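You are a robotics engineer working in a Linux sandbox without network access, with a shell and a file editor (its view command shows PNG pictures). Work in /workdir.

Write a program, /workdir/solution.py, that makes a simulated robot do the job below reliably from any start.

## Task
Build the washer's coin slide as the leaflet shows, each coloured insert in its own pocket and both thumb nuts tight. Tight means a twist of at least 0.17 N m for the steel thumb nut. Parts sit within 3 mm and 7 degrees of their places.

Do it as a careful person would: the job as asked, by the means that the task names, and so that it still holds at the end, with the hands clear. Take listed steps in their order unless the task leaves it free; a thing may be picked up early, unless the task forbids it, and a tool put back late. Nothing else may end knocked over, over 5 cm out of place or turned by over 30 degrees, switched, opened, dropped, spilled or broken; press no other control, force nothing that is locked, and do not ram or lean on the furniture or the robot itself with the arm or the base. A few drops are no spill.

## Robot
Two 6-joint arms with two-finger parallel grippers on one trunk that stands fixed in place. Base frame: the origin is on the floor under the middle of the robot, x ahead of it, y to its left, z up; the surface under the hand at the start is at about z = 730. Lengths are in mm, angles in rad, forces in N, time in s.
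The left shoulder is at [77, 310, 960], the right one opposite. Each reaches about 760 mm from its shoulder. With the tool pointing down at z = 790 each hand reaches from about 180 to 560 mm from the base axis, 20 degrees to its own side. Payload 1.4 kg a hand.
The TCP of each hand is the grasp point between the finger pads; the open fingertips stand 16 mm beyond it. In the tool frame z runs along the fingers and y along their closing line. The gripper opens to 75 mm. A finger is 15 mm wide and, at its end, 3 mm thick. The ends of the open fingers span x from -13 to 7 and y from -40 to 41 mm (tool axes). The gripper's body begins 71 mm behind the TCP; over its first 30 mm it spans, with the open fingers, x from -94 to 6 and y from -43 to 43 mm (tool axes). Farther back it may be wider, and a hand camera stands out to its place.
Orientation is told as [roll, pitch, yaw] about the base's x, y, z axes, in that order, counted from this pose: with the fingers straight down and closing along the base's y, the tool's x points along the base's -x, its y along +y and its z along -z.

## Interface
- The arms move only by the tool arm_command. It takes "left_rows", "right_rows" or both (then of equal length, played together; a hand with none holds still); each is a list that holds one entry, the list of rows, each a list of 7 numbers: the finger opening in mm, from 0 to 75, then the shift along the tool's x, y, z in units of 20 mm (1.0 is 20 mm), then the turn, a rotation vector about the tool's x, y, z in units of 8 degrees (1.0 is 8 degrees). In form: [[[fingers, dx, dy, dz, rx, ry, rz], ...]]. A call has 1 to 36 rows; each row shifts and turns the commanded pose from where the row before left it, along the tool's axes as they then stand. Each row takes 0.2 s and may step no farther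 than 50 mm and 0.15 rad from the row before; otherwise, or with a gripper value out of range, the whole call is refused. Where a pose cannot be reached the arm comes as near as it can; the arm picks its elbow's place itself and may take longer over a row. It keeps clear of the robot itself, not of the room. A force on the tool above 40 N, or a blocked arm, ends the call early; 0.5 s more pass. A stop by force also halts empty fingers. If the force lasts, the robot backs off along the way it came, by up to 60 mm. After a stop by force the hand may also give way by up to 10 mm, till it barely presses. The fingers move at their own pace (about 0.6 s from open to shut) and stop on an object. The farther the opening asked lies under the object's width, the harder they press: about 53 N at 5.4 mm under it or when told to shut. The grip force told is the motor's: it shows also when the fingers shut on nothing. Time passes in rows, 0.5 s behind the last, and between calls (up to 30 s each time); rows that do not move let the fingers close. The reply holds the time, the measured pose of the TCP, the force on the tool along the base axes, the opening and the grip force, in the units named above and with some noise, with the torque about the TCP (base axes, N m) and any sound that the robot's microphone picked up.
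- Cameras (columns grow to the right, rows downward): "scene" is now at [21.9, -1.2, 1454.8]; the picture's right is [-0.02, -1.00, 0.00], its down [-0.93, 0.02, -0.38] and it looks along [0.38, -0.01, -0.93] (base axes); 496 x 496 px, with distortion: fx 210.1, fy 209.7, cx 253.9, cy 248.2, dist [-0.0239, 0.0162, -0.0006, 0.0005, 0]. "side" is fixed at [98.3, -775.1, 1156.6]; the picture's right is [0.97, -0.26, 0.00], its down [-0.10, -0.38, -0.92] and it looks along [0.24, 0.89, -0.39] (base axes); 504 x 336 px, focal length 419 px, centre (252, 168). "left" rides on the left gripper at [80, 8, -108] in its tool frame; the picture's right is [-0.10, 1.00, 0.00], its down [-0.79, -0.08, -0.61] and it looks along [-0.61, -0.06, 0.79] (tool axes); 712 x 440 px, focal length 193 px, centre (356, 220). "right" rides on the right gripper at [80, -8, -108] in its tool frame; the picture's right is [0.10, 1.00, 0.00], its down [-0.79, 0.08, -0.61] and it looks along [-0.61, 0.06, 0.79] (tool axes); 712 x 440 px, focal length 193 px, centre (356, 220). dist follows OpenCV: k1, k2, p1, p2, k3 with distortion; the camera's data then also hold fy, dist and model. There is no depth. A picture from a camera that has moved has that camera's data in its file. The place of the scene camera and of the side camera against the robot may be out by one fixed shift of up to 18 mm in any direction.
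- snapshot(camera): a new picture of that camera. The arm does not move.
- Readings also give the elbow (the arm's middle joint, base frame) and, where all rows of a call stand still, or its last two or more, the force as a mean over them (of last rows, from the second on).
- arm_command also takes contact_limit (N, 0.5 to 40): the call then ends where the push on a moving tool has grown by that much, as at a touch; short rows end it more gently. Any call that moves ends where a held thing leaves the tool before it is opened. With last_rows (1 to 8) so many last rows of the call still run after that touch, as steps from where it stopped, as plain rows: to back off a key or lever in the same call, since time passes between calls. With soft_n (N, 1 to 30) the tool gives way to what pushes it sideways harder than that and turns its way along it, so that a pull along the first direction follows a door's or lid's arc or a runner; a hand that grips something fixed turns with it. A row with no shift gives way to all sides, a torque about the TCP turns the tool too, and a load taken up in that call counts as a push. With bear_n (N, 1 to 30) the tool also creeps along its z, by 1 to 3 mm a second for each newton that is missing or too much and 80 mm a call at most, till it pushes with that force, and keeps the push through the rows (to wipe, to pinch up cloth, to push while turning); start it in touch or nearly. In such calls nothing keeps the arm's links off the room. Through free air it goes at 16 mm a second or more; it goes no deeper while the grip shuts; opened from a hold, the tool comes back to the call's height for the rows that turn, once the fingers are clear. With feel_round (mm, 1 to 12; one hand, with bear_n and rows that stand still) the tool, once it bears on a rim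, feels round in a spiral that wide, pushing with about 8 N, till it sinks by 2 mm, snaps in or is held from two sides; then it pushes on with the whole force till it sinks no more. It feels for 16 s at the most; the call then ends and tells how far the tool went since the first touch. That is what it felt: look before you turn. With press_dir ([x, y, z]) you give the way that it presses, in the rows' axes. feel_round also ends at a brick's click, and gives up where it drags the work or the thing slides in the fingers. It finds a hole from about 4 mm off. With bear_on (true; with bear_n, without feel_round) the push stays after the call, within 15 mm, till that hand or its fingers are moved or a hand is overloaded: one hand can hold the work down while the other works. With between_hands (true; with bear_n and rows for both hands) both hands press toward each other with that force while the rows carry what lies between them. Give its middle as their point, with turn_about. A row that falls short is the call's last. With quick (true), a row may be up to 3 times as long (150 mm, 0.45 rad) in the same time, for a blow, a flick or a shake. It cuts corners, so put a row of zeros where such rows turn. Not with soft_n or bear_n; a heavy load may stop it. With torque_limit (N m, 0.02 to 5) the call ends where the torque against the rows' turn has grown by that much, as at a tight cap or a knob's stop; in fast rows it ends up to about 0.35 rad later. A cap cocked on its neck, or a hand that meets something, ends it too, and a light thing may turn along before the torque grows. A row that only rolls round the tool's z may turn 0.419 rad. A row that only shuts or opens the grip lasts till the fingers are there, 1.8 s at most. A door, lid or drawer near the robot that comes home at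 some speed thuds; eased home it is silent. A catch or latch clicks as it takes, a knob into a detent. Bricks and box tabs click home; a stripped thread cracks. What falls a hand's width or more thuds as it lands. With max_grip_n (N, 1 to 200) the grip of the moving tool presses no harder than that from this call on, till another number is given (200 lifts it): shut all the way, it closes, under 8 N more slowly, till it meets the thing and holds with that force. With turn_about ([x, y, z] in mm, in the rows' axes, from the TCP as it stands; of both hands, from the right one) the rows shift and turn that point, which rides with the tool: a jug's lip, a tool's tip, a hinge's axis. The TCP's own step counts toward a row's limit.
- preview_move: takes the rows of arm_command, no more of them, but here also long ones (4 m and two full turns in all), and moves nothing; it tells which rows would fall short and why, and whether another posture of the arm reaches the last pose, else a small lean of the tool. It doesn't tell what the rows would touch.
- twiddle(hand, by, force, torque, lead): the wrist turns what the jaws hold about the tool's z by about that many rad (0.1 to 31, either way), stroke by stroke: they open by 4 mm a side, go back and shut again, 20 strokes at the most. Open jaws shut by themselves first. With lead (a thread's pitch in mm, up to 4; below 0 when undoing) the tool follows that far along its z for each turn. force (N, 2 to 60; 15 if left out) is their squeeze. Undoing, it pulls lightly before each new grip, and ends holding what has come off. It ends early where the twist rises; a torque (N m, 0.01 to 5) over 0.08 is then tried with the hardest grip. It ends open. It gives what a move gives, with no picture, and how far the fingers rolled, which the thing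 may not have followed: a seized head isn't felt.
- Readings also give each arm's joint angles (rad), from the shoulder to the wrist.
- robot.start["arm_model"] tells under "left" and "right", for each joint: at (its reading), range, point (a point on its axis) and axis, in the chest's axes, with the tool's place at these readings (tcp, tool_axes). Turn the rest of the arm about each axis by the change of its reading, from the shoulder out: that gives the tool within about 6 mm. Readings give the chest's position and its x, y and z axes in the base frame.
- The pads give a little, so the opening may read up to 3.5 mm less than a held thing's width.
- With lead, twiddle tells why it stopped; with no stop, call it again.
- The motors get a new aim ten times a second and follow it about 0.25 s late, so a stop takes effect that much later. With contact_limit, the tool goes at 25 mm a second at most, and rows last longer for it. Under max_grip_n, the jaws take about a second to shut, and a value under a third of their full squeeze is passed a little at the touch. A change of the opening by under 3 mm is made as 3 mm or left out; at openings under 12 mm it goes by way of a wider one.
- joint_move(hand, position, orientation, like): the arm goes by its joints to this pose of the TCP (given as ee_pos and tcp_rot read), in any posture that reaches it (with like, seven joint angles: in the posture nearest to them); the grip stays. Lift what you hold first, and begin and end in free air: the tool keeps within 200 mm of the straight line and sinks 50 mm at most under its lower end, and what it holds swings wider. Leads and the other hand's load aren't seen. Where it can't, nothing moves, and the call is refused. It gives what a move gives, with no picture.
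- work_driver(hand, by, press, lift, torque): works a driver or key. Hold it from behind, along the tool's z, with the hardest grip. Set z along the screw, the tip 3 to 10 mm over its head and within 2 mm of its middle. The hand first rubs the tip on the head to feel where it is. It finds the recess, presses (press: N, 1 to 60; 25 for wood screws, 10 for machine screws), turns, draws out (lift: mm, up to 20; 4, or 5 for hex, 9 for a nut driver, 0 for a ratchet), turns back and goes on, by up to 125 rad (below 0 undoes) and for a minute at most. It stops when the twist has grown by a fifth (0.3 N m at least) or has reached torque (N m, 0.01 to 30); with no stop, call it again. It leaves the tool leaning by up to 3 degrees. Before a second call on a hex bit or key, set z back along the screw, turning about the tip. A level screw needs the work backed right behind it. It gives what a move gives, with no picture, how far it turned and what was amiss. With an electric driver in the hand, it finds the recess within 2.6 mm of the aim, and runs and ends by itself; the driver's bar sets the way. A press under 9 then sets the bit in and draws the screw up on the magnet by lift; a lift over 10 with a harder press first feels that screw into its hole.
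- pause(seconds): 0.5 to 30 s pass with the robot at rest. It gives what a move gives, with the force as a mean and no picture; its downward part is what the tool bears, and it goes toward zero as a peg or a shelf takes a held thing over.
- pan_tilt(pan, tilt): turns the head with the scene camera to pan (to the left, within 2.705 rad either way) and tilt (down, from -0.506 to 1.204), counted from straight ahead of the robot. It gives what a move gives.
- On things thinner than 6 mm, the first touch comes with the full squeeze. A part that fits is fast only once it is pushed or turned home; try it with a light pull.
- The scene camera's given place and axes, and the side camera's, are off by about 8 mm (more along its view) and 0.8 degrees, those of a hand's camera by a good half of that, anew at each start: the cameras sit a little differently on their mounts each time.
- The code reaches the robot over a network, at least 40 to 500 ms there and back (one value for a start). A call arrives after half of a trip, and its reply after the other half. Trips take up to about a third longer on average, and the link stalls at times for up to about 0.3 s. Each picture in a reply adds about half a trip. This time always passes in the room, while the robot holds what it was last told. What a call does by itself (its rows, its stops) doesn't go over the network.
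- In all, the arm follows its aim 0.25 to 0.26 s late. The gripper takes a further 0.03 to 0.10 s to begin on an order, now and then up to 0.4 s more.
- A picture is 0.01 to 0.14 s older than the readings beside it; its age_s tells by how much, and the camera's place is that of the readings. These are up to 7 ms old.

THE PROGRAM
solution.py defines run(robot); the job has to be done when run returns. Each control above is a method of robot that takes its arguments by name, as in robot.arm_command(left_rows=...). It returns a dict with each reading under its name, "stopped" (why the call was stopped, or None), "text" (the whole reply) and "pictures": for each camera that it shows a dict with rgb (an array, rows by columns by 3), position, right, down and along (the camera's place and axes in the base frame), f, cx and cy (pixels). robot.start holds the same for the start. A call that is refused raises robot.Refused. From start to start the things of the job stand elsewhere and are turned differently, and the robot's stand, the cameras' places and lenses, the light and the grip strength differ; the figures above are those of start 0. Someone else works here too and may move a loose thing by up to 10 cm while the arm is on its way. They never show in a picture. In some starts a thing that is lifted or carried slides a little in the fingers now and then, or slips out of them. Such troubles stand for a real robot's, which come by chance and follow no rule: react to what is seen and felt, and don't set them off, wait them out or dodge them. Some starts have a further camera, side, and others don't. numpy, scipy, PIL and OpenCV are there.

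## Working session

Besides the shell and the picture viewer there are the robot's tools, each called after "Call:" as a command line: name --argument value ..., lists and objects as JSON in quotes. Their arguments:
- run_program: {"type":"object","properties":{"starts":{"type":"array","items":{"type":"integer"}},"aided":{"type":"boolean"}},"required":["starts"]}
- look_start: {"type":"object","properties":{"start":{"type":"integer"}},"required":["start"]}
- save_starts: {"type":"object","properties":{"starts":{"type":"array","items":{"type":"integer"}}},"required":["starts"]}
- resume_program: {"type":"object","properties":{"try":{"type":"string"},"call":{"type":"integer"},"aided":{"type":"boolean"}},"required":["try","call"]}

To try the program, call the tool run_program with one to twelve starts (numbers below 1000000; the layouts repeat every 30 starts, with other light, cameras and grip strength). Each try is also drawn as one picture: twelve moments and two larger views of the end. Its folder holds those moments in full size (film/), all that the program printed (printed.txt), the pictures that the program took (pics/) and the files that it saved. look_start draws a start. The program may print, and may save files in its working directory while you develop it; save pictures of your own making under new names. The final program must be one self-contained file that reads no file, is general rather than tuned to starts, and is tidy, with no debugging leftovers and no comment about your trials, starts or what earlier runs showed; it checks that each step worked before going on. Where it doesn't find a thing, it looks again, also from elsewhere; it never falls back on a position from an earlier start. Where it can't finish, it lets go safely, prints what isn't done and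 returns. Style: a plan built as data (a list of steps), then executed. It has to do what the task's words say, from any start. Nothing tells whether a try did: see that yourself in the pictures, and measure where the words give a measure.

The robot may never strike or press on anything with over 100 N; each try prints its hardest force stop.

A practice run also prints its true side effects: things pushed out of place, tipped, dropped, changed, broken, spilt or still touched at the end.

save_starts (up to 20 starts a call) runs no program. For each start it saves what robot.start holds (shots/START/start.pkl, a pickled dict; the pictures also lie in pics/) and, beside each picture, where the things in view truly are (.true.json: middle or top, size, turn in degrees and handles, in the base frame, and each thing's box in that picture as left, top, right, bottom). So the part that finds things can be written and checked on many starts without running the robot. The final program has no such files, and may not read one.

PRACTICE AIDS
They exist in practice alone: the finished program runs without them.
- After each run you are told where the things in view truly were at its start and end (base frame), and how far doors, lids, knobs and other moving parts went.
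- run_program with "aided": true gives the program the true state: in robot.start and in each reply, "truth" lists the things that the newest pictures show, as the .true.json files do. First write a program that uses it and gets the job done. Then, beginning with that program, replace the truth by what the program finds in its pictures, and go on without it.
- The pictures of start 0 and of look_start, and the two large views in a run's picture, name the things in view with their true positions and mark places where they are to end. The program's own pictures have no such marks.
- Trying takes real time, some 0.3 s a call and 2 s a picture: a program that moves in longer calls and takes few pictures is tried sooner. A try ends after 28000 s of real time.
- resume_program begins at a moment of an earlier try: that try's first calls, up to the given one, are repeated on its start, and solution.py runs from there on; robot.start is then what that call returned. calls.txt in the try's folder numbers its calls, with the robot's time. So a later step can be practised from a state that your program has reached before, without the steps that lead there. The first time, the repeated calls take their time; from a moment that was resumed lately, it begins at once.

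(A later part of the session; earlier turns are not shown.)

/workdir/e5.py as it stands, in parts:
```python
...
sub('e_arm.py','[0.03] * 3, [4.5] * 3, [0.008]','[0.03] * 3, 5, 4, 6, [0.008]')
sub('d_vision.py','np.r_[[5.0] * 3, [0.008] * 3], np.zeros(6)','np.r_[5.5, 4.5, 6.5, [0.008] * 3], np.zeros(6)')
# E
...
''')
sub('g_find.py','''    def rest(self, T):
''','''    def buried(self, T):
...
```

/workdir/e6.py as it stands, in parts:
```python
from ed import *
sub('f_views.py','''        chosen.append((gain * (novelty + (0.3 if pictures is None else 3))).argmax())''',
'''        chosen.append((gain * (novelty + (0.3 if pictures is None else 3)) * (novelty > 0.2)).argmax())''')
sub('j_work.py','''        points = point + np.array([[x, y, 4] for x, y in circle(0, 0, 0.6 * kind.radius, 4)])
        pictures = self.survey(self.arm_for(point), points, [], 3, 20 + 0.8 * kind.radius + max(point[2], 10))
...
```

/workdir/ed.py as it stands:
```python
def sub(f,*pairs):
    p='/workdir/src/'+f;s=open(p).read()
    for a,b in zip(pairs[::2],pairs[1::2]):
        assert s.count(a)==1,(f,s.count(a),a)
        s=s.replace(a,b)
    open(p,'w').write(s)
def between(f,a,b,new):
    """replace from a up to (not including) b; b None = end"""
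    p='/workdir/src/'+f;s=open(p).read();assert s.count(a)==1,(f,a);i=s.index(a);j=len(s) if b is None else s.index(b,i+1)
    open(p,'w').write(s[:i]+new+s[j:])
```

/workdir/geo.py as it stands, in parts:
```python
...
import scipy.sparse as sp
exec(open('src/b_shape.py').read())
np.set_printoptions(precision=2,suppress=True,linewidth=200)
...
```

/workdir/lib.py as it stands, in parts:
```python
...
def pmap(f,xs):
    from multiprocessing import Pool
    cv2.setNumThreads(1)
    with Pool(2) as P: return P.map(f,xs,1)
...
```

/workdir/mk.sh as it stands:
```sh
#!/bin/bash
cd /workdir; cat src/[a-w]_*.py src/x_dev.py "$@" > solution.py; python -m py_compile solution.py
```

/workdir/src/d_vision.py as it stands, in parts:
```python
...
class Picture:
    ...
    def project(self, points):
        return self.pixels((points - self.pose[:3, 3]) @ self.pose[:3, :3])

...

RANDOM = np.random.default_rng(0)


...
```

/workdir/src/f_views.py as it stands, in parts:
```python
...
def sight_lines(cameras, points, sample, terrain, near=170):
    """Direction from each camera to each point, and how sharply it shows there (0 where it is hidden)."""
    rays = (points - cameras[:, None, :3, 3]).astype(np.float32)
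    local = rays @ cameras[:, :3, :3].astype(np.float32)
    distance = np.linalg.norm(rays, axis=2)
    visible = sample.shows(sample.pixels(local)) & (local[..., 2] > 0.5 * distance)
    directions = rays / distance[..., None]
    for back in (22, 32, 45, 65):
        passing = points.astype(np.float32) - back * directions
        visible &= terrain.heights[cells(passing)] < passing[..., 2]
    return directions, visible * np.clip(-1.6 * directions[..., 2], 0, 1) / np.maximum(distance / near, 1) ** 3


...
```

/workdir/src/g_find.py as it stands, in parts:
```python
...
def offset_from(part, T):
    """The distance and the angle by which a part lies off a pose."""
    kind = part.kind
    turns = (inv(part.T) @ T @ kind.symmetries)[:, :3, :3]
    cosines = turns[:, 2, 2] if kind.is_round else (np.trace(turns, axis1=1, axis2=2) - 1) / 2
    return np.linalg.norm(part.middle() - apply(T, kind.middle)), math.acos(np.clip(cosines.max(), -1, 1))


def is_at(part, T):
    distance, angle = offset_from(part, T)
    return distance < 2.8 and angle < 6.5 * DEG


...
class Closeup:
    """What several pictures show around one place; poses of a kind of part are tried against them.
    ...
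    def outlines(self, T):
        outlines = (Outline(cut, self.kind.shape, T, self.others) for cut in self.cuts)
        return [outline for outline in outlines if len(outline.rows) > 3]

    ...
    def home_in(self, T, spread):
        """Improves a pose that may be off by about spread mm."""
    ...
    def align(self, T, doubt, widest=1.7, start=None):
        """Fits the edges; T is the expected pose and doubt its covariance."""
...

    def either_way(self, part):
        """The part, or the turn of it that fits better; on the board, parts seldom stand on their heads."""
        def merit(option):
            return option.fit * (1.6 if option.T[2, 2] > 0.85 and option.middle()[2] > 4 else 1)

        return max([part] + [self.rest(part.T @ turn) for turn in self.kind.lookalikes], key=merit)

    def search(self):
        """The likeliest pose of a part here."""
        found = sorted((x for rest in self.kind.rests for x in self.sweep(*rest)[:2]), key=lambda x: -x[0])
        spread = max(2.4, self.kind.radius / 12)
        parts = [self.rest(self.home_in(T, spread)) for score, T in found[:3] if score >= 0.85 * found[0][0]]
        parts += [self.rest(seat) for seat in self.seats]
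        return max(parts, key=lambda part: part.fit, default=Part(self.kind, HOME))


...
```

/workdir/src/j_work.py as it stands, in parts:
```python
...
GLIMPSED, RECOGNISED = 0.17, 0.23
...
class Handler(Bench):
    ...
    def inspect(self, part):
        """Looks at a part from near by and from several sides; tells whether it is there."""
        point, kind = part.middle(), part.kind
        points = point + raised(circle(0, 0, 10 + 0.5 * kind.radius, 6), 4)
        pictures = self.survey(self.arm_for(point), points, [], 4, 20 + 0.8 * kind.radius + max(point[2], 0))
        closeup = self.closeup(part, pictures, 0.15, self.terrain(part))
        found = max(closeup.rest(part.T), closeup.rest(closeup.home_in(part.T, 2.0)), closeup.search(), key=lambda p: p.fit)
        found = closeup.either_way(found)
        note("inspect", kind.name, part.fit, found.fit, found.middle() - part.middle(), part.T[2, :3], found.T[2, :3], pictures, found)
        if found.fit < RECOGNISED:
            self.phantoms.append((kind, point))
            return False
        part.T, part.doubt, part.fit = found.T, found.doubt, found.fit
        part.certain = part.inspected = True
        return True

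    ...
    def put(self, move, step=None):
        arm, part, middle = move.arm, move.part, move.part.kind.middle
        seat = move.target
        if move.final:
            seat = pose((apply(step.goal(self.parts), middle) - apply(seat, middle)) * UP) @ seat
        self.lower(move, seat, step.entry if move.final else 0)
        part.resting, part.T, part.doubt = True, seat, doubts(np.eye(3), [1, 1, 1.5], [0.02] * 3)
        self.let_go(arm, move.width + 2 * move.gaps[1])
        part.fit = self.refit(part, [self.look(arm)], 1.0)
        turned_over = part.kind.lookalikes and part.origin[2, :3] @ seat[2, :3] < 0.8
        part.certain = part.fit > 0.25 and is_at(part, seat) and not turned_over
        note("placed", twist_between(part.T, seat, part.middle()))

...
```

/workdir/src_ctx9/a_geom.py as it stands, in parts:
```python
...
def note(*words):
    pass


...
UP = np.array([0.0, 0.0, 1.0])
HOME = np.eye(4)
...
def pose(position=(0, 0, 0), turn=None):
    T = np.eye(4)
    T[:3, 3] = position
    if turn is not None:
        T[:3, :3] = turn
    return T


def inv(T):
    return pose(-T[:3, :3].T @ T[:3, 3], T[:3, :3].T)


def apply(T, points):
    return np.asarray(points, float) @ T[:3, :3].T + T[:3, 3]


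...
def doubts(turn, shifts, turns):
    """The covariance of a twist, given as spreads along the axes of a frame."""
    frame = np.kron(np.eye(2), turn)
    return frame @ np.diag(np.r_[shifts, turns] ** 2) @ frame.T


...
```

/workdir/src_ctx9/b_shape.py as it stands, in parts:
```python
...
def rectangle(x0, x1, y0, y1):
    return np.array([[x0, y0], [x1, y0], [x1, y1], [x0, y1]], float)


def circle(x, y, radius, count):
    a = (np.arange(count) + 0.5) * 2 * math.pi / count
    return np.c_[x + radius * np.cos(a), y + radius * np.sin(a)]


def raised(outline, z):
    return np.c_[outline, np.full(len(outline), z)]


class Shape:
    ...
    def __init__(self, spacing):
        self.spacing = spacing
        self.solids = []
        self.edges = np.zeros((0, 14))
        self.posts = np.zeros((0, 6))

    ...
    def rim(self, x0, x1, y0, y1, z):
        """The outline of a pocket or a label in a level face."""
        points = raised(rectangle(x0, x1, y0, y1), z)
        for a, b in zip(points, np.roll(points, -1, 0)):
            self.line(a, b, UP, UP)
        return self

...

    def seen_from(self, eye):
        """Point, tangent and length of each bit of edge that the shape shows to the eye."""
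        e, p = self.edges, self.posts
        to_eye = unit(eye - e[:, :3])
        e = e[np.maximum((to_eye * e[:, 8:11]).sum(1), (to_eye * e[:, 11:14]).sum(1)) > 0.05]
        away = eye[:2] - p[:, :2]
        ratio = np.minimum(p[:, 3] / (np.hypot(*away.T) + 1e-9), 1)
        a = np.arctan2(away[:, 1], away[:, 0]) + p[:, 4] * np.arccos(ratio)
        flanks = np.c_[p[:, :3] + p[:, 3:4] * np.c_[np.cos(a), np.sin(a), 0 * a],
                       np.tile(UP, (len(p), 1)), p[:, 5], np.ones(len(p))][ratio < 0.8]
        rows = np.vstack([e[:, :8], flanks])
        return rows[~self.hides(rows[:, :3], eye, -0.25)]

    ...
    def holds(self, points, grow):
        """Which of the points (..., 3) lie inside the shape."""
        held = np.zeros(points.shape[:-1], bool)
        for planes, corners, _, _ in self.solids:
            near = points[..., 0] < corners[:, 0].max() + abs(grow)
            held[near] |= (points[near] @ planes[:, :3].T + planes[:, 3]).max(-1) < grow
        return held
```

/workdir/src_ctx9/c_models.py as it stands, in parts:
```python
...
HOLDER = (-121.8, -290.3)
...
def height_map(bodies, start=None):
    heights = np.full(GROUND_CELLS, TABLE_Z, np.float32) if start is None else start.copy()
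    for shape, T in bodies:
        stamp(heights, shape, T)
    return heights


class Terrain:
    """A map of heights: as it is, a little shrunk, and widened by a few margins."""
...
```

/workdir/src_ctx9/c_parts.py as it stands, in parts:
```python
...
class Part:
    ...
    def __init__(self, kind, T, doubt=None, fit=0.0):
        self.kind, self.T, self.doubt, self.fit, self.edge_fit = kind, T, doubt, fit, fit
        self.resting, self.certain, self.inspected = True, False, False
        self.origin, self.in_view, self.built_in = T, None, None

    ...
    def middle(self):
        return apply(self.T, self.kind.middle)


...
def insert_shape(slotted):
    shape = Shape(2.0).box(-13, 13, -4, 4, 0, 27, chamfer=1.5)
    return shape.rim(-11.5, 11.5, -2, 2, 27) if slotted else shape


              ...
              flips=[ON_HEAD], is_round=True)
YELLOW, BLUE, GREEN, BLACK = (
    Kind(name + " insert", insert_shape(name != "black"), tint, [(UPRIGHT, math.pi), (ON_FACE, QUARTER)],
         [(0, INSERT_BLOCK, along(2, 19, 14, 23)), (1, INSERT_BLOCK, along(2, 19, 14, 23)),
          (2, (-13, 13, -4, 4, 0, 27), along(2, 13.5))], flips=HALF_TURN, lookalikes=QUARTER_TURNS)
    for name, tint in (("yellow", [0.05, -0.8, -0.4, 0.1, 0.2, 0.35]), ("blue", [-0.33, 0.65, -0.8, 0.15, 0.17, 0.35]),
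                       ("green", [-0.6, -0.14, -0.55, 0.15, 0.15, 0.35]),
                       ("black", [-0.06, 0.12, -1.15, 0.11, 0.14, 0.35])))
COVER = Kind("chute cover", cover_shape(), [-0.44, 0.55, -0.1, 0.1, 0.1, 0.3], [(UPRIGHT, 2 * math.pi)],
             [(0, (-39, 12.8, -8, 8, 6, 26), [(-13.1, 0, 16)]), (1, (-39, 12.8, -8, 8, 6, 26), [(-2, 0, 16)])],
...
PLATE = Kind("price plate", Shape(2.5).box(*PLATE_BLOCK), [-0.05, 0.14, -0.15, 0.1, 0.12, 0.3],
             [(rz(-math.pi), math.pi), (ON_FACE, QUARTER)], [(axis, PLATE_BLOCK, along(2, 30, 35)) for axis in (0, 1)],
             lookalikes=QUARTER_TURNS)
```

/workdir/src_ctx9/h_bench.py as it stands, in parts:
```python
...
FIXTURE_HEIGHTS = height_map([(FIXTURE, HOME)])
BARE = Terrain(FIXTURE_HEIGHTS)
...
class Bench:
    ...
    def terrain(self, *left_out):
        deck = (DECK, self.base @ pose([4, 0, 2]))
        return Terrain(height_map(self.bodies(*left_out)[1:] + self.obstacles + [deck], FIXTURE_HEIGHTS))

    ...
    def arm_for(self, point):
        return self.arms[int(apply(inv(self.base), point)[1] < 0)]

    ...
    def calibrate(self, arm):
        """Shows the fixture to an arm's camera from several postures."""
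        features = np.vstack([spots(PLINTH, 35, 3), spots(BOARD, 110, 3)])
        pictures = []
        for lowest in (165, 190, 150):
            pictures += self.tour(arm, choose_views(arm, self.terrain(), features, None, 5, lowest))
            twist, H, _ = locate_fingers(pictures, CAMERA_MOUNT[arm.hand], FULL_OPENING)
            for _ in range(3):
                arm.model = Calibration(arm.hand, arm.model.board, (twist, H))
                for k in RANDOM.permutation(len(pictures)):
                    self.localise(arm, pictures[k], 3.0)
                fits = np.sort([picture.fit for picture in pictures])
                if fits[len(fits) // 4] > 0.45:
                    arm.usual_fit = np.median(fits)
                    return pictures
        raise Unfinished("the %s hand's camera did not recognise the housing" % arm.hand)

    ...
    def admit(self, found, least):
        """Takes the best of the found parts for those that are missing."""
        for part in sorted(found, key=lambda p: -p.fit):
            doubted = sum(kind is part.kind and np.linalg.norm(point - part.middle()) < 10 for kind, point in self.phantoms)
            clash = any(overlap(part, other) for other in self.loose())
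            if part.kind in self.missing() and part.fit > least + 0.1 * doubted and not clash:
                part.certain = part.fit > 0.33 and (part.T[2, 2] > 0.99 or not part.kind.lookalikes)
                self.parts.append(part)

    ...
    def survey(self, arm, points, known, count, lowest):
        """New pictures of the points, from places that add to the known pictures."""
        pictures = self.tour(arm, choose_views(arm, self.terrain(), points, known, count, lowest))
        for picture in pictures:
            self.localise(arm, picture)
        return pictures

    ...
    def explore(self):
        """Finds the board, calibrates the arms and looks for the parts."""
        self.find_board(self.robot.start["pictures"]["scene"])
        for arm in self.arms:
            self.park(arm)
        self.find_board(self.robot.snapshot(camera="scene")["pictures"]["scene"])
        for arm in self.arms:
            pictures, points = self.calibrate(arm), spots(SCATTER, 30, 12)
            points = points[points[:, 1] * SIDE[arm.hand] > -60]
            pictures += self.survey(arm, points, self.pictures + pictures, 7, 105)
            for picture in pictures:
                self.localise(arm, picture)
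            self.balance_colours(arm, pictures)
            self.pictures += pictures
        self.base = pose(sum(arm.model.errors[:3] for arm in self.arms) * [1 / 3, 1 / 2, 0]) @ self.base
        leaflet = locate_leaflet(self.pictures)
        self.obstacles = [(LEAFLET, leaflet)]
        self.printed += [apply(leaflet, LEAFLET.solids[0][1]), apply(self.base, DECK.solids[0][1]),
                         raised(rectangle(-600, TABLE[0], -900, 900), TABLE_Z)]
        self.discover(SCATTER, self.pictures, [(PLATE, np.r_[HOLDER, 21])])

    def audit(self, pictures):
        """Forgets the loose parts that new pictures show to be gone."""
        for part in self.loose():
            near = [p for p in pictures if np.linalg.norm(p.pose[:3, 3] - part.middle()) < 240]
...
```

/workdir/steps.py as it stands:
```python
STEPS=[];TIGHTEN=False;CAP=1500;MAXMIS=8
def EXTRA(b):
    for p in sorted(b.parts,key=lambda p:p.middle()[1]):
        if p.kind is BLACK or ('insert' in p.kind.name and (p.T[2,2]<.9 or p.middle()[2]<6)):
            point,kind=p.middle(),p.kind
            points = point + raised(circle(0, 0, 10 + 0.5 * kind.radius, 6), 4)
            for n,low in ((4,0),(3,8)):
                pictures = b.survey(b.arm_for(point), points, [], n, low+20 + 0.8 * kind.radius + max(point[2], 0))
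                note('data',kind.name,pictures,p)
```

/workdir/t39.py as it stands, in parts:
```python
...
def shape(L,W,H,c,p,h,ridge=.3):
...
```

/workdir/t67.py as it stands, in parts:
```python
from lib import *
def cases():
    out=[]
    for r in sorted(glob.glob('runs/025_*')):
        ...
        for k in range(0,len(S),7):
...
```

```bash
cd /workdir && cat > e7.py <<'EOF'
from ed import *
sub('c_parts.py','shape.rim(-11.5, 11.5, -2, 2, 27) if slotted','shape.rim(-11.5, 11.5, -1.35, 1.35, 27) if slotted')
sub('b_shape.py','''        self.solids = []
''','''        self.solids, self.patches = [], []
''','''        points = raised(rectangle(x0, x1, y0, y1), z)
''','''        points = raised(rectangle(x0, x1, y0, y1), z)
        self.patches.append((np.r_[UP, -z], points))
''','''    def seen_from(self, eye):
''','''    def faces(self):
        """Plane and outline of each outer face, and then of the pockets and labels in them."""
        faces = []
        for planes, corners, _, _ in self.solids:
            low, high = np.split(corners, 2)
            faces += zip(planes, [*np.stack([low, np.roll(low, -1, 0), np.roll(high, -1, 0), high], 1), low, high])
        covered = self.holds(np.array([outline.mean(0) + 0.1 * plane[:3] for plane, outline in faces]), 0)
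        return list(itertools.compress(faces, ~covered)) + self.patches

    def seen_from(self, eye):
''')
sub('d_vision.py','''RANDOM = np.random.default_rng(0)
''','''def smoothed(image, blur):
    return cv2.GaussianBlur(image, (0, 0), blur).reshape(image.shape)


def repainted(picture, shape, T):
    """The picture as it would be with the faces of a convex shape in even colours, and the share of background."""
    image, faces = picture.rgb.astype(np.float32), np.zeros(4 * np.array(picture.free.shape), np.uint8)
    for k, (plane, outline) in enumerate(shape.faces(), 1):
        if plane @ inv(T) @ picture.pose[:, 3] > 0:
            cv2.fillConvexPoly(faces, np.int32(64 * picture.project(apply(T, outline)) + 24), k, shift=4)
    shares = [smoothed(cv2.resize(np.float32(faces == k), None, None, 0.25, 0.25, cv2.INTER_AREA), 0.5)[..., None]
              for k in np.unique(faces)]
    return sum(s * smoothed(image * s ** 4, 2.5) / (smoothed(s ** 4, 2.5) + 1e-9) for s in shares), shares[0]


def shading_misfit(picture, shape, T, band):
    """How much a band of the picture differs from the repainted one, beyond a slight shift, turn, growth or blur."""
    painted, background = repainted(picture, shape, T)
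    rest, painted = smoothed(picture.rgb - painted, 0.7)[band].ravel(), smoothed(painted, 0.7)
    (gy, gx), (out_y, out_x) = (np.gradient(a, axis=(0, 1)) for a in (painted, smoothed(background, 1.5)))
    y, x = np.indices(band.shape)[..., None]
    excuses = gx, gy, x * gx + y * gy, x * gy - y * gx, out_x * gx + out_y * gy, painted - smoothed(painted, 1)
    excuses = np.stack([a[band].ravel() for a in excuses], 1)
    rest = rest - excuses @ np.linalg.lstsq(excuses, rest, rcond=None)[0]
    return math.log(1 + np.log1p((rest.reshape(-1, 3) ** 2).sum(1) / 15 ** 2).sum())


RANDOM = np.random.default_rng(0)
''')
EOF
python e7.py; cat > t70.py <<'EOF'
from t67 import *
def truth(s,p): return {(16,-77):3,(30,140):1,(34,101):1,(54,-110):3}.get((s,round(p.middle()[0])),0)
C=[]
for s,p,P,o in cases():
    terr=Terrain(height_map(o[1:],FIXTURE_HEIGHTS))
    for PP in (P[:4],P[4:]):
        c=Closeup(p.kind,PP,p.middle(),14,o,terr,[],0.15);C.append((s,p,PP,o,[c.rest(p.T@t) for t in [HOME]+p.kind.lookalikes]))
def test(a):
    sh,ro,wid,twice=a;M=[];E=[]
    for s,p,PP,o,opts in C:
        A=[]
        for q in PP:
            c=Closeup(p.kind,[q],p.middle(),4,o,BARE,[],0);cut=c.cuts[0];ol=c.outlines(opts[0].T)
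            if not ol or ol[0].share<.5: continue
            D=np.diag(np.r_[[sh]*3,[ro]*3]**2)
            F=[c.align(x.T,D,wid) for x in opts]
            if twice:
                k=np.argmax([f.fit for f in F]);G=F[k].T@inv(opts[k].T);F=[c.align(x.T,D,1.2,G@x.T) for x in opts]
            m=np.zeros_like(cut.free)
            for f in F:
                for ol in c.outlines(f.T):
                    for x in np.int32(cut.project(apply(f.T,ol.rows[:,:3]))+.5): cv2.circle(m,tuple(map(int,x)),int(1+1.5*cut.scale),1,-1)
            A.append([shading_misfit(cut,p.kind.shape,f.T,m*cut.free>0) for f in F])
        A=np.mean(A,0);t=truth(s,p);M.append(np.delete(A,t).min()-A[t]);A=A-.4*np.log([x.fit for x in opts]);E.append(np.delete(A,t).min()-A[t])
    return a,np.array(M),np.array(E)
for a,M,E in pmap(test,[(1.5,.01,3.3,0),(1.5,.01,3.3,1),(1.5,.025,3.3,0),(1.5,.025,3.3,1),(2.5,.05,3.3,1),(1,.005,3.3,1)]):
    print(a,np.sort(M)[:7],[C[k][0] for k in np.argsort(M)[:7]],M.mean().round(2),'|',np.sort(E)[:5],[C[k][0] for k in np.argsort(E)[:5]])
EOF
export OMP_NUM_THREADS=1 OPENBLAS_NUM_THREADS=1; time python t70.py
```

```text
(1.5, 0.01, 3.3, 0) [-0.07 -0.03  0.02  0.02  0.04  0.06  0.06] [58, 34, 34, 34, 54, 30, 30] 0.33 | [0.02 0.09 0.09 0.1  0.11] [34, 41, 34, 54, 34]
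(1.5, 0.01, 3.3, 1) [-0.38 -0.28 -0.19 -0.04  0.02  0.04  0.06] [58, 34, 34, 34, 34, 54, 30] 0.33 | [-0.35 -0.23 -0.16  0.08  0.08] [58, 34, 34, 34, 41]
(1.5, 0.025, 3.3, 0) [-0.06 -0.05 -0.03  0.01  0.02  0.04  0.05] [58, 34, 34, 54, 34, 41, 41] 0.31 | [0.02 0.06 0.06 0.07 0.08] [34, 34, 41, 54, 34]
(1.5, 0.025, 3.3, 1) [-0.32 -0.29 -0.22 -0.07 -0.03 -0.01  0.01] [58, 34, 34, 34, 34, 41, 54] 0.28 | [-0.29 -0.25 -0.18  0.03  0.06] [58, 34, 34, 41, 41]
(2.5, 0.05, 3.3, 1) [-0.37 -0.3  -0.29 -0.06 -0.03 -0.02 -0.02] [34, 34, 58, 34, 34, 41, 30] 0.24 | [-0.33 -0.26 -0.25  0.01  0.02] [34, 58, 34, 34, 41]
(1, 0.005, 3.3, 1) [-0.23 -0.04  0.05  0.05  0.06  0.07  0.08] [58, 34, 34, 30, 30, 30, 30] 0.36 | [-0.21  0.06  0.07  0.08  0.1 ] [58, 34, 34, 30, 30]
real	0m46.876s
user	1m14.487s
sys	0m0.336s
```

```bash
cd /workdir && cat > e8.py <<'EOF'
from ed import *
between('g_find.py','    def either_way(self, part):','    def search(self):','''    def shading_fits(self, options):
        """How well the shading of a part's faces agrees with each of a few poses, against the best of them."""
        misfits = []
        for cut in (outline.picture for outline in self.outlines(options[0].T) if outline.share > 0.4):
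            single, band = copy.copy(self), np.zeros_like(cut.free)
            single.cuts = [cut]
            poses = [single.align(option.T, doubts(np.eye(3), [1] * 3, [0.005] * 3), 3.3).T for option in options]
            for T, outline in ((T, outline) for T in poses for outline in single.outlines(T)):
                for pixel in cut.project(apply(T, outline.rows[:, :3])).round().astype(int).tolist():
                    cv2.circle(band, pixel, int(1 + 1.5 * cut.scale), 1, -1)
            misfits.append([shading_misfit(cut, self.kind.shape, T, band * cut.free > 0) for T in poses])
        misfits = np.mean(misfits or [[0]], 0)
        return np.exp(2.5 * (misfits.min() - misfits))

    def either_way(self, part):
        """The turn of a part that fits best, with its lead over the next; on the board, most parts stand upright."""
        options = [part] + [self.rest(part.T @ turn) for turn in self.kind.lookalikes]
        merits = np.array([p.fit * (1.6 if p.T[2, 2] > 0.85 and p.middle()[2] > 6 else 1) for p in options])
        if self.kind in INSERTS and part.fit > 0.15:
            merits *= self.shading_fits(options)
        best = options[merits.argmax()]
        best.lead = merits.max() / np.delete(merits, merits.argmax()).max(initial=0.01)
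        return best

''')
sub('c_parts.py','YELLOW, BLUE, GREEN, BLACK = (\n','INSERTS = YELLOW, BLUE, GREEN, BLACK = [\n','0.11, 0.14, 0.35])))\n','0.11, 0.14, 0.35]))]\n',
'''        self.kind, self.T, self.doubt, self.fit, self.edge_fit = kind, T, doubt, fit, fit
''','''        self.kind, self.T, self.doubt, self.fit, self.edge_fit, self.lead = kind, T, doubt, fit, fit, 1.0
''')
sub('h_bench.py','''                part.certain = part.fit > 0.33 and (part.T[2, 2] > 0.99 or not part.kind.lookalikes)
''','','''[(PLATE, np.r_[HOLDER, 21])])
''','''[(PLATE, np.r_[HOLDER, 21])])
        for part in self.parts:
            standing = part.T[2, 2] > 0.99 and part.middle()[2] > 6
            part.certain = part.fit > 0.33 and (standing or not part.kind.lookalikes)
''')
sub('f_views.py','for back in (22, 32, 45, 65):','for back in (20, 25, 30, 35, 40, 46, 53, 61, 70):')
between('j_work.py','        pictures = self.survey(self.arm_for(point), points, [], 4,','        if found.fit < RECOGNISED:','''        pictures = []
        for count, rise in ((4, 0), (3, 8), (3, 16)):
            pictures += self.survey(self.arm_for(point), points, pictures, count, rise + 20 + 0.8 * kind.radius + max(point[2], 0))
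            closeup = self.closeup(part, pictures, 0.15, self.terrain(part))
            options = closeup.rest(part.T), closeup.rest(closeup.home_in(part.T, 2.0)), closeup.search()
            found = closeup.either_way(max(options, key=lambda p: p.fit))
            note("inspect", kind.name, part.fit, found.fit, "lead", found.lead, found.middle() - part.middle(), part.T[2, :3], found.T[2, :3], pictures[-count:], found)
            if found.fit < GLIMPSED or found.fit > RECOGNISED and found.lead > (1.5 if kind in INSERTS else 1.1):
                break
''')
sub('j_work.py','''        turned_over = part.kind.lookalikes and part.origin[2, :3] @ seat[2, :3] < 0.8
        part.certain = part.fit > 0.25 and is_at(part, seat) and not turned_over
''','''        turned_over = part.kind.lookalikes and (part.origin[2, :3] @ seat[2, :3] < 0.8 or part.origin[2, 3] < -5)
        part.certain = part.fit > 0.25 and is_at(part, seat) and not turned_over
''')
EOF
python e8.py; cat > t70.py <<'EOF'
from t67 import *
def truth(s,p): return {(16,-77):3,(30,140):1,(34,101):1,(54,-110):3}.get((s,round(p.middle()[0])),0)
C=cases()
def test(k):
    s,p,P,o=C[k];terr=Terrain(height_map(o[1:],FIXTURE_HEIGHTS));out=[]
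    for PP in (P[:4],P[4:],P):
        t=time.process_time()
        c=Closeup(p.kind,PP,p.middle(),14,o,terr,[],0.15);f=c.either_way(max((c.rest(p.T),c.rest(c.home_in(p.T,2.)),c.search()),key=lambda p:p.fit))
        out.append('%s %.2f lead %.2f %.0fs'%(offset_from(f,p.T@([HOME]+p.kind.lookalikes)[truth(s,p)])[1]<.3,f.fit,f.lead,time.process_time()-t))
    return s,p.kind.name[:5],p.middle().round(),out
for r in pmap(test,range(len(C))): print(*r)
EOF
export OMP_NUM_THREADS=1 OPENBLAS_NUM_THREADS=1; time python t70.py; cat t27.py
```

```text
16 black [ -77. -389.    3.] ['True 0.48 lead 1.68 1s', 'True 0.47 lead 2.33 1s', 'True 0.47 lead 2.02 2s']
16 black [ 101. -275.   14.] ['True 0.57 lead 3.71 1s', 'True 0.62 lead 3.80 1s', 'True 0.59 lead 2.71 2s']
30 blue  [ -93. -382.   -6.] ['True 0.53 lead 1.31 1s', 'True 0.58 lead 1.23 1s', 'True 0.54 lead 1.32 2s']
30 black [ -40. -341.   14.] ['True 0.68 lead 2.37 1s', 'True 0.63 lead 2.58 1s', 'True 0.66 lead 2.29 2s']
30 black [ 140. -308.    3.] ['True 0.54 lead 2.09 1s', 'True 0.54 lead 3.07 1s', 'True 0.54 lead 2.66 2s']
30 yello [-244. -260.    4.] ['True 0.53 lead 25.10 1s', 'True 0.55 lead 16.39 1s', 'True 0.51 lead 22.59 2s']
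34 black [ 101. -382.   -6.] ['True 0.52 lead 1.60 1s', 'True 0.47 lead 1.64 1s', 'True 0.49 lead 1.55 2s']
34 black [-98.  18.  14.] ['True 0.54 lead 2.20 1s', 'True 0.51 lead 1.78 1s', 'True 0.51 lead 1.98 2s']
41 blue  [ -28. -383.    3.] ['True 0.51 lead 4.48 1s', 'True 0.61 lead 9.53 1s', 'True 0.56 lead 6.43 2s']
41 black [  -2. -376.   -6.] ['True 0.44 lead 3.10 1s', 'True 0.47 lead 2.37 1s', 'True 0.46 lead 2.73 2s']
41 black [ -94. -161.   13.] ['True 0.65 lead 2.62 1s', 'True 0.57 lead 2.25 1s', 'True 0.63 lead 2.48 2s']
54 black [-110. -391.    3.] ['True 0.41 lead 2.70 1s', 'True 0.57 lead 5.12 1s', 'True 0.47 lead 3.59 2s']
54 black [-244. -157.    3.] ['True 0.57 lead 2.02 1s', 'True 0.60 lead 1.57 1s', 'True 0.57 lead 1.95 2s']
54 green [-247.  -49.    4.] ['True 0.67 lead 9.26 1s', 'True 0.68 lead 13.23 1s', 'True 0.66 lead 10.62 2s']
58 black [-228. -298.   13.] ['True 0.62 lead 3.36 1s', 'True 0.64 lead 2.27 1s', 'True 0.62 lead 2.87 2s']
58 black [ -93. -291.    4.] ['True 0.55 lead 4.04 1s', 'True 0.60 lead 2.80 1s', 'True 0.57 lead 6.34 1s']
from lib import *
WANT=[COVER,CARRIER,PLATE,BLUE,GREEN,SPRING,SPRING,YELLOW,YELLOW,RATCHET,BLACK,BLACK]+[ROLLER]*4+[NUT,NUT]
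def go(run,show=False):
    b=ready(run);s=int(run.split('start')[1]);del LOG[:];t1=time.time()
    b.discover(SCATTER,b.pictures,[(PLATE,np.r_[HOLDER,21])]);miss=b.missing();tp=true_parts(s);bad=[];ims=[];terr=b.terrain()
    for p in b.parts:
        tilt=round(math.acos(np.clip(p.T[2,2],-1,1))/DEG)
        if p.kind is NUT:
            flag=tilt>3 or p.fit<.33
            if flag: bad.append(f'nut {p.middle().round()} t{tilt} f{p.fit:.2f}')
        else:
            e,c,yaw,tl=min(((np.linalg.norm(c-p.middle()),c,yaw,tl) for k,c,yaw,tl in tp if k is p.kind),key=lambda x:x[0])
            if p.kind is SPRING: tilt=abs(90-tilt)
            if p.kind is ROLLER: tilt=min(tilt,180-tilt)
            dy=abs(wrap(math.atan2(p.T[1,0],p.T[0,0])-yaw))/DEG if p.kind in(COVER,CARRIER) else 0
            flag=e>6 or abs(tilt-tl)>8 or p.fit<.3 or dy>5
            if flag: bad.append(f'{p.kind.name[:7]} e{e:.0f} t{tilt}/{tl} f{p.fit:.2f}')
        if flag:
            ims+=[lab(zoomed(q,[p.body()],p.middle(),p.kind.radius*2.2+14,130),f'{s} {p.kind.name[:8]}') for q in (best_pictures(b.pictures,p.middle(),b.terrain(p),3)*3)[:2]]
    wrong=[(l[3].fit,l[0].name) for l in LOG if not any(p.kind is l[0] and np.linalg.norm(p.middle()-l[3].middle())<p.kind.radius for p in b.parts)]
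    print(s,'%.0fs'%(time.time()-t1),len(LOG),'MISS',[k.name for k in miss],'| '.join(bad),'| false %.2f %s'%max(wrong),flush=True)
    pickle.dump(dict(parts=[(p.kind.name,p.T,p.fit,p.tint) for p in b.parts]),open(f'runs/{run}/found.pkl','wb'))
    return ims
if __name__=='__main__':
    grid(sum(pmap(go,sys.argv[1:] or RUNS),[])[:96],12,'v/a.png')
real	0m30.754s
user	0m56.713s
sys	0m0.426s
```

```bash
cd /workdir && export OMP_NUM_THREADS=1 OPENBLAS_NUM_THREADS=1; time python t27.py; cat t34.py t64.py
```

```text
0 25s 35 MISS [] nut [-247. -338.    2.] t90 f0.34 | false 0.21 guide roller
1 38s 49 MISS []  | false 0.14 thumb nut
3 26s 33 MISS []  | false 0.14 guide roller
2 56s 51 MISS [] ratchet e2 t0/0 f0.24 | false 0.18 guide roller
4 41s 48 MISS [] nut [ 102. -193.   11.] t0 f0.28 | false 0.15 guide roller
5 25s 36 MISS [] black i e2 t90/0 f0.37| nut [-248. -137.    2.] t90 f0.34 | false 0.18 guide roller
7 22s 31 MISS [] guide r e2 t90/90 f0.30| guide r e2 t90/90 f0.25 | false 0.15 guide roller
6 24s 33 MISS [] nut [ -61. -367.    3.] t47 f0.41 | false 0.24 guide roller
8 20s 29 MISS [] guide r e5 t90/90 f0.27 | false 0.18 guide roller
9 22s 30 MISS [] nut [ -69. -373.    2.] t90 f0.31 | false 0.18 guide roller
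10 33s 46 MISS [] return  e4 t0/143 f0.29 | false 0.12 guide roller
11 50s 65 MISS [] return  e2 t0/113 f0.51| nut [  40. -166.   11.] t0 f0.32| yellow  e1 t0/0 f0.29| green i e1 t0/0 f0.28| black i e1 t90/90 f0.24 | false 0.15 price plate
12 35s 49 MISS [] yellow  e1 t90/90 f0.25 | false 0.16 guide roller
14 23s 34 MISS [] yellow  e2 t90/90 f0.27 | false 0.15 guide roller
13 44s 64 MISS [] nut [-182. -368.    3.] t46 f0.36| guide r e2 t90/90 f0.29| black i e1 t0/0 f0.30 | false 0.13 guide roller
15 27s 32 MISS [] return  e3 t0/51 f0.54| nut [-243. -236.    2.] t15 f0.32 | false 0.10 yellow insert
from lib import *
def tiltof(T): return round(math.acos(np.clip(-T[2,2],-1,1))/DEG*(1 if T[2,0]>0 else -1))
def go(s):
    b=with_found(runof(s)) if any(r.endswith('start%d'%s) for r in RUNS) else synthetic(s);out=[];t=time.time()
    for st in PLAN:
        c=[p for p in b.parts if p.kind is st.kind and not p.built_in]
        if not c: continue
        p=c[0];terr=b.terrain(p);txt=st.kind.name.split()[-1 if st.kind in(ROLLER,CARRIER,SPRING,COVER,NUT,PLATE) else 0][:4]
        for k in range(5):
            m=plan_move(p,st.goals(b.parts),b.arms,terr)
            if np.isinf(m.cost):
                g=grasps_of(p.kind);txt+=' NONE(pick %.1f goal %.1f)'%(Station(g,spun_level(p.kind,p.T),b.arms,terr).costs.min(),min(Station(g,T,b.arms,terr).costs.min() for T,_ in st.goals(b.parts)));break
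            if k==0: txt+=' %.0f'%m.cost
            txt+=' %s%d>%d w%.0f'%(m.arm.hand[0].upper(),tiltof(p.T@m.grasp),tiltof(m.target@m.grasp),m.width)+'*'*(not m.square);p.T=m.target
            if m.final: break
        p.T=st.goal(b.parts);p.built_in=True
        if 'NONE' in txt or k or m.cost>4 or st.kind is CARRIER: out.append(txt)
    print(s,b.arms[0].model.board[:2,3].round(),'%.0fs'%(time.time()-t),' | '.join(out),flush=True)
if __name__=='__main__':
    t=time.time()
    for k in BYNAME.values(): g=grasps_of(k)
    pmap(go,[int(x) for x in sys.argv[1:]] or range(30))
from lib import *
def margin(h,T,op): return ([m for m in range(2,41) if meets_body(h,T[None],op,m)[0]]+[99])[0]
def go(s):
    b=synthetic(s);out=[]
    for step in PLAN:
        ps=[p for p in b.parts if p.kind is step.kind and not p.built_in]
        if not ps: continue
        p=ps[0];m=plan_move(p,step.goals(b.parts),b.arms,b.terrain(p))
        if np.isfinite(m.cost):
            ms=[margin(m.arm.hand,forward(m.arm.hand,m.arm.model.reach(pose(z*UP)@T@m.grasp)[0]),m.width+13) for T in (p.T,m.target) for z in (0,35)]
            if min(ms)<24: out.append(f'{p.kind.name[:7]} {m.arm.hand[0]} {apply(inv(b.base),p.middle()).round()} c{m.cost:.1f} {ms}')
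        else: out.append(f'{p.kind.name[:7]} INF')
        p.T=step.goal(b.parts);p.built_in=step
    print(s,' | '.join(out),flush=True)
pmap(go,[int(x) for x in sys.argv[1:]] or range(30))
real	4m27.784s
user	8m2.058s
sys	0m1.927s
```

```bash
cd /workdir && export OMP_NUM_THREADS=1 OPENBLAS_NUM_THREADS=1; time python t64.py 0 7 9 12 18 26 27 28; echo 'STEPS=list(range(18));TIGHTEN=False;CAP=3000;MAXMIS=8' > steps.py; ./mk.sh exp_a.py steps.py; python names.py
```

```text
0 yellow  r [ 210. -187.  744.] c3.1 [17, 26, 99, 99]
7 ratchet r [ 200. -233.  736.] c11.2 [24, 12, 99, 99]
9 ratchet r [ 211. -113.  750.] c1.3 [23, 99, 99, 99] | black i r [203.  33. 754.] c0.5 [23, 37, 99, 99] | blue in r [ 179. -221.  744.] c7.3 [22, 11, 99, 99] | price p r [ 305. -303.  761.] c0.7 [22, 99, 99, 99]
18 black i r [ 268. -220.  754.] c0.5 [23, 99, 99, 99] | yellow  INF | green i r [ 187. -156.  754.] c2.8 [21, 19, 99, 99]
12 green i r [ 183. -263.  754.] c7.2 [18, 16, 99, 99] | chute c l [246. 268. 761.] c0.3 [27, 22, 99, 99]
27 coin ca r [226. -57. 764.] c1.4 [22, 37, 99, 99] | price p r [ 281. -328.  761.] c0.6 [23, 99, 99, 99]
28 black i r [ 192. -144.  754.] c4.4 [24, 22, 99, 99]
26 return  l [193. 202. 737.] c9.3 [30, 12, 99, 99]
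undefined {'EXTRA'}
unused {'__getattr__', '__init__'}
unknown attrs set()
real	1m32.540s
user	2m55.988s
sys	0m1.160s
```

Call:
run_program --starts '[16,18,28,9]' --aided true

```text
start 16: the program ran to its end; ended at 1251 s after 732 calls; force stops 0; side effects: none; picture: runs/026_start16/film.png
truly, at the start (base frame, mm): coin carrier middle [409.0, 87.0, 765.0], turned 70.0 degrees; guide roller middle [298.0, 242.0, 739.0], turned 86.0 degrees; guide roller middle [645.0, 292.0, 749.0], turned -66.0 degrees; guide roller middle [591.0, 279.0, 749.0], turned 76.0 degrees; guide roller middle [468.0, 399.0, 749.0], turned 130.0 degrees; return spring middle [523.0, 426.0, 738.0], turned -17.0 degrees; return spring middle [574.0, 344.0, 748.0], turned -66.0 degrees; ratchet bar middle [319.0, -159.0, 750.0], turned 18.0 degrees; yellow coin insert middle [359.0, -109.0, 753.0], turned -148.0 degrees; black blank insert middle [641.0, -173.0, 753.0], turned -84.0 degrees; blue coin insert middle [648.0, 99.0, 753.0], turned 51.0 degrees; green coin insert middle [399.0, -122.0, 753.0], turned -114.0 degrees; black blank insert middle [459.0, -280.0, 743.0], turned 97.0 degrees; yellow coin insert middle [452.0, -59.0, 753.0], turned 126.0 degrees; chute cover middle [405.0, 301.0, 761.0], turned -92.0 degrees; price plate middle [418.0, -181.0, 761.0], turned -92.0 degrees
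truly, at the end (base frame, mm): coin carrier middle [547.0, 49.0, 777.0], turned -92.0 degrees; guide roller middle [509.0, 76.0, 769.0], turned -47.0 degrees; guide roller middle [587.0, 74.0, 769.0], turned -37.0 degrees; guide roller middle [511.0, 137.0, 769.0], turned -32.0 degrees; guide roller middle [589.0, 134.0, 769.0], turned 130.0 degrees; return spring middle [532.0, 174.0, 768.0], turned -92.0 degrees; return spring middle [570.0, 175.0, 768.0], turned 88.0 degrees; ratchet bar middle [548.0, 90.0, 773.0], turned 88.0 degrees; yellow coin insert middle [565.0, -4.0, 776.0], turned -91.0 degrees; black blank insert middle [565.0, 42.0, 776.0], turned -91.0 degrees; blue coin insert middle [547.0, 41.0, 776.0], turned 88.0 degrees; green coin insert middle [546.0, -4.0, 776.0], turned -92.0 degrees; black blank insert middle [527.0, -3.0, 776.0], turned -91.0 degrees; yellow coin insert middle [528.0, 42.0, 776.0], turned 89.0 degrees; chute cover middle [549.0, 132.0, 799.0], turned -92.0 degrees; price plate middle [549.0, 145.0, 817.0], turned -92.0 degrees
STOP 631 arm_command stopped in row 8 (left hand): the held thing left the tool; the commanded pose is now the measured one []
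The coin slide is built and both nuts are tight.
cpu 117 real 1830 mishaps ['631 MISHAP the thumb nut slipped']

start 18: the program ran to its end; ended at 1478 s after 776 calls; force stops 0; side effects: none; picture: runs/026_start18/film.png
truly, at the start (base frame, mm): coin carrier middle [247.0, -39.0, 765.0], turned -86.0 degrees; guide roller middle [455.0, 180.0, 749.0], turned -60.0 degrees; guide roller middle [372.0, 314.0, 739.0], turned 169.0 degrees; guide roller middle [390.0, 161.0, 749.0], turned 48.0 degrees; guide roller middle [343.0, 275.0, 749.0], turned -61.0 degrees; return spring middle [441.0, 227.0, 748.0], turned -160.0 degrees; return spring middle [322.0, 204.0, 748.0], turned 41.0 degrees; ratchet bar middle [449.0, -383.0, 740.0], turned -30.0 degrees; yellow coin insert middle [524.0, -3.0, 734.0], turned 94.0 degrees; black blank insert middle [268.0, -220.0, 753.0], turned 84.0 degrees; blue coin insert middle [510.0, -39.0, 753.0], turned 17.0 degrees; green coin insert middle [187.0, -156.0, 753.0], turned 39.0 degrees; black blank insert middle [229.0, -219.0, 753.0], turned 162.0 degrees; yellow coin insert middle [304.0, 2.0, 753.0], turned -169.0 degrees; chute cover middle [237.0, 182.0, 761.0], turned -86.0 degrees; price plate middle [297.0, -296.0, 761.0], turned -86.0 degrees
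truly, at the end (base frame, mm): coin carrier middle [403.0, -55.0, 777.0], turned -86.0 degrees; guide roller middle [436.0, 34.0, 769.0], turned 105.0 degrees; guide roller middle [358.0, 29.0, 769.0], turned 109.0 degrees; guide roller middle [440.0, -25.0, 769.0], turned -129.0 degrees; guide roller middle [362.0, -31.0, 769.0], turned 105.0 degrees; return spring middle [376.0, 69.0, 768.0], turned 94.0 degrees; return spring middle [414.0, 71.0, 768.0], turned -86.0 degrees; ratchet bar middle [401.0, -14.0, 773.0], turned -87.0 degrees; yellow coin insert middle [385.0, -63.0, 776.0], turned 94.0 degrees; black blank insert middle [388.0, -109.0, 776.0], turned 93.0 degrees; blue coin insert middle [404.0, -62.0, 776.0], turned 93.0 degrees; green coin insert middle [406.0, -108.0, 776.0], turned 93.0 degrees; black blank insert middle [423.0, -60.0, 776.0], turned 94.0 degrees; yellow coin insert middle [426.0, -107.0, 776.0], turned 93.0 degrees; chute cover middle [396.0, 28.0, 799.0], turned -86.0 degrees; price plate middle [395.0, 41.0, 817.0], turned -86.0 degrees
The coin slide is built and both nuts are tight.
cpu 140 real 2284 mishaps []

start 28: the program ran to its end; ended at 1691 s after 835 calls; force stops 0; side effects: none; picture: runs/026_start28/film.png
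truly, at the start (base frame, mm): coin carrier middle [266.0, 124.0, 765.0], turned -90.0 degrees; guide roller middle [526.0, 48.0, 749.0], turned -57.0 degrees; guide roller middle [292.0, 445.0, 749.0], turned -2.0 degrees; guide roller middle [371.0, 349.0, 749.0], turned -57.0 degrees; guide roller middle [418.0, 289.0, 749.0], turned 80.0 degrees; return spring middle [512.0, 447.0, 748.0], turned 54.0 degrees; return spring middle [542.0, 381.0, 745.0], turned -167.0 degrees; ratchet bar middle [462.0, -223.0, 736.0], turned 25.0 degrees; yellow coin insert middle [252.0, -198.0, 753.0], turned 3.0 degrees; black blank insert middle [328.0, -137.0, 744.0], turned -90.0 degrees; blue coin insert middle [486.0, -42.0, 753.0], turned -70.0 degrees; green coin insert middle [524.0, -152.0, 753.0], turned -176.0 degrees; black blank insert middle [192.0, -144.0, 753.0], turned -44.0 degrees; yellow coin insert middle [261.0, -73.0, 753.0], turned 132.0 degrees; chute cover middle [259.0, 342.0, 761.0], turned -14.0 degrees; price plate middle [298.0, -136.0, 761.0], turned -90.0 degrees
truly, at the end (base frame, mm): coin carrier middle [420.0, 97.0, 777.0], turned -90.0 degrees; guide roller middle [460.0, 184.0, 769.0], turned 156.0 degrees; guide roller middle [460.0, 124.0, 769.0], turned -18.0 degrees; guide roller middle [382.0, 124.0, 769.0], turned -46.0 degrees; guide roller middle [382.0, 184.0, 769.0], turned 135.0 degrees; return spring middle [402.0, 223.0, 768.0], turned -90.0 degrees; return spring middle [440.0, 224.0, 768.0], turned 90.0 degrees; ratchet bar middle [421.0, 139.0, 773.0], turned 90.0 degrees; yellow coin insert middle [439.0, 44.0, 776.0], turned -90.0 degrees; black blank insert middle [402.0, 45.0, 776.0], turned 90.0 degrees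; blue coin insert middle [421.0, 90.0, 776.0], turned -89.0 degrees; green coin insert middle [420.0, 45.0, 776.0], turned 90.0 degrees; black blank insert middle [440.0, 90.0, 776.0], turned -90.0 degrees; yellow coin insert middle [402.0, 90.0, 776.0], turned -90.0 degrees; chute cover middle [422.0, 180.0, 799.0], turned -90.0 degrees; price plate middle [422.0, 192.0, 817.0], turned -90.0 degrees
STOP 718 arm_command stopped in row 8 (left hand): the held thing left the tool; the commanded pose is now the measured one []
The coin slide is built and both nuts are tight.
cpu 156 real 2644 mishaps ['668 MISHAP the thumb nut is not there', '718 MISHAP the thumb nut slipped']

start 9: the program ran to its end; ended at 1133 s after 556 calls; force stops 0; side effects: none; picture: runs/026_start9/film.png
truly, at the start (base frame, mm): coin carrier middle [264.0, -45.0, 765.0], turned -88.0 degrees; guide roller middle [507.0, 154.0, 749.0], turned 19.0 degrees; guide roller middle [406.0, 131.0, 749.0], turned 59.0 degrees; guide roller middle [547.0, 193.0, 739.0], turned -97.0 degrees; guide roller middle [212.0, 105.0, 749.0], turned 82.0 degrees; return spring middle [501.0, 268.0, 748.0], turned 44.0 degrees; return spring middle [324.0, 112.0, 748.0], turned -70.0 degrees; ratchet bar middle [211.0, -113.0, 750.0], turned -93.0 degrees; yellow coin insert middle [204.0, -357.0, 753.0], turned -179.0 degrees; black blank insert middle [203.0, 33.0, 753.0], turned -90.0 degrees; blue coin insert middle [179.0, -221.0, 743.0], turned 69.0 degrees; green coin insert middle [291.0, -201.0, 753.0], turned -3.0 degrees; black blank insert middle [503.0, -262.0, 753.0], turned 67.0 degrees; yellow coin insert middle [453.0, -342.0, 753.0], turned -31.0 degrees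; chute cover middle [263.0, 250.0, 758.0], turned 3.0 degrees; price plate middle [305.0, -303.0, 761.0], turned -88.0 degrees
truly, at the end (base frame, mm): coin carrier middle [420.0, -65.0, 777.0], turned -88.0 degrees; guide roller middle [378.0, 19.0, 769.0], turned -13.0 degrees; guide roller middle [455.0, 22.0, 769.0], turned -167.0 degrees; guide roller middle [380.0, -41.0, 769.0], turned 155.0 degrees; guide roller middle [457.0, -38.0, 769.0], turned -103.0 degrees; return spring middle [434.0, 60.0, 768.0], turned -88.0 degrees; return spring middle [397.0, 58.0, 768.0], turned -88.0 degrees; ratchet bar middle [418.0, -24.0, 773.0], turned 92.0 degrees; yellow coin insert middle [204.0, -357.0, 753.0], turned -179.0 degrees; black blank insert middle [203.0, 33.0, 753.0], turned -90.0 degrees; blue coin insert middle [179.0, -221.0, 743.0], turned 69.0 degrees; green coin insert middle [291.0, -201.0, 753.0], turned -3.0 degrees; black blank insert middle [503.0, -262.0, 753.0], turned 67.0 degrees; yellow coin insert middle [453.0, -342.0, 753.0], turned -31.0 degrees; chute cover middle [263.0, 251.0, 758.0], turned 3.0 degrees; price plate middle [305.0, -303.0, 761.0], turned -88.0 degrees
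Stopped: dev cap
Not done: black insert, yellow insert, blue insert, green insert, yellow insert, black insert, chute cover, thumb nut, thumb nut, price plate
cpu 134 real 1523 mishaps ['58 MISHAP the guide roller is not there', '335 MISHAP the ratchet bar is not there', '349 MISHAP the ratchet bar is not there', '444 MISHAP the black insert is not there', '460 MISHAP the black insert is not there', '488 MISHAP the black insert is not there', '504 MISHAP the black insert is not there', '527 MISHAP the black insert is not there', '543 MISHAP the black insert is not there']
```

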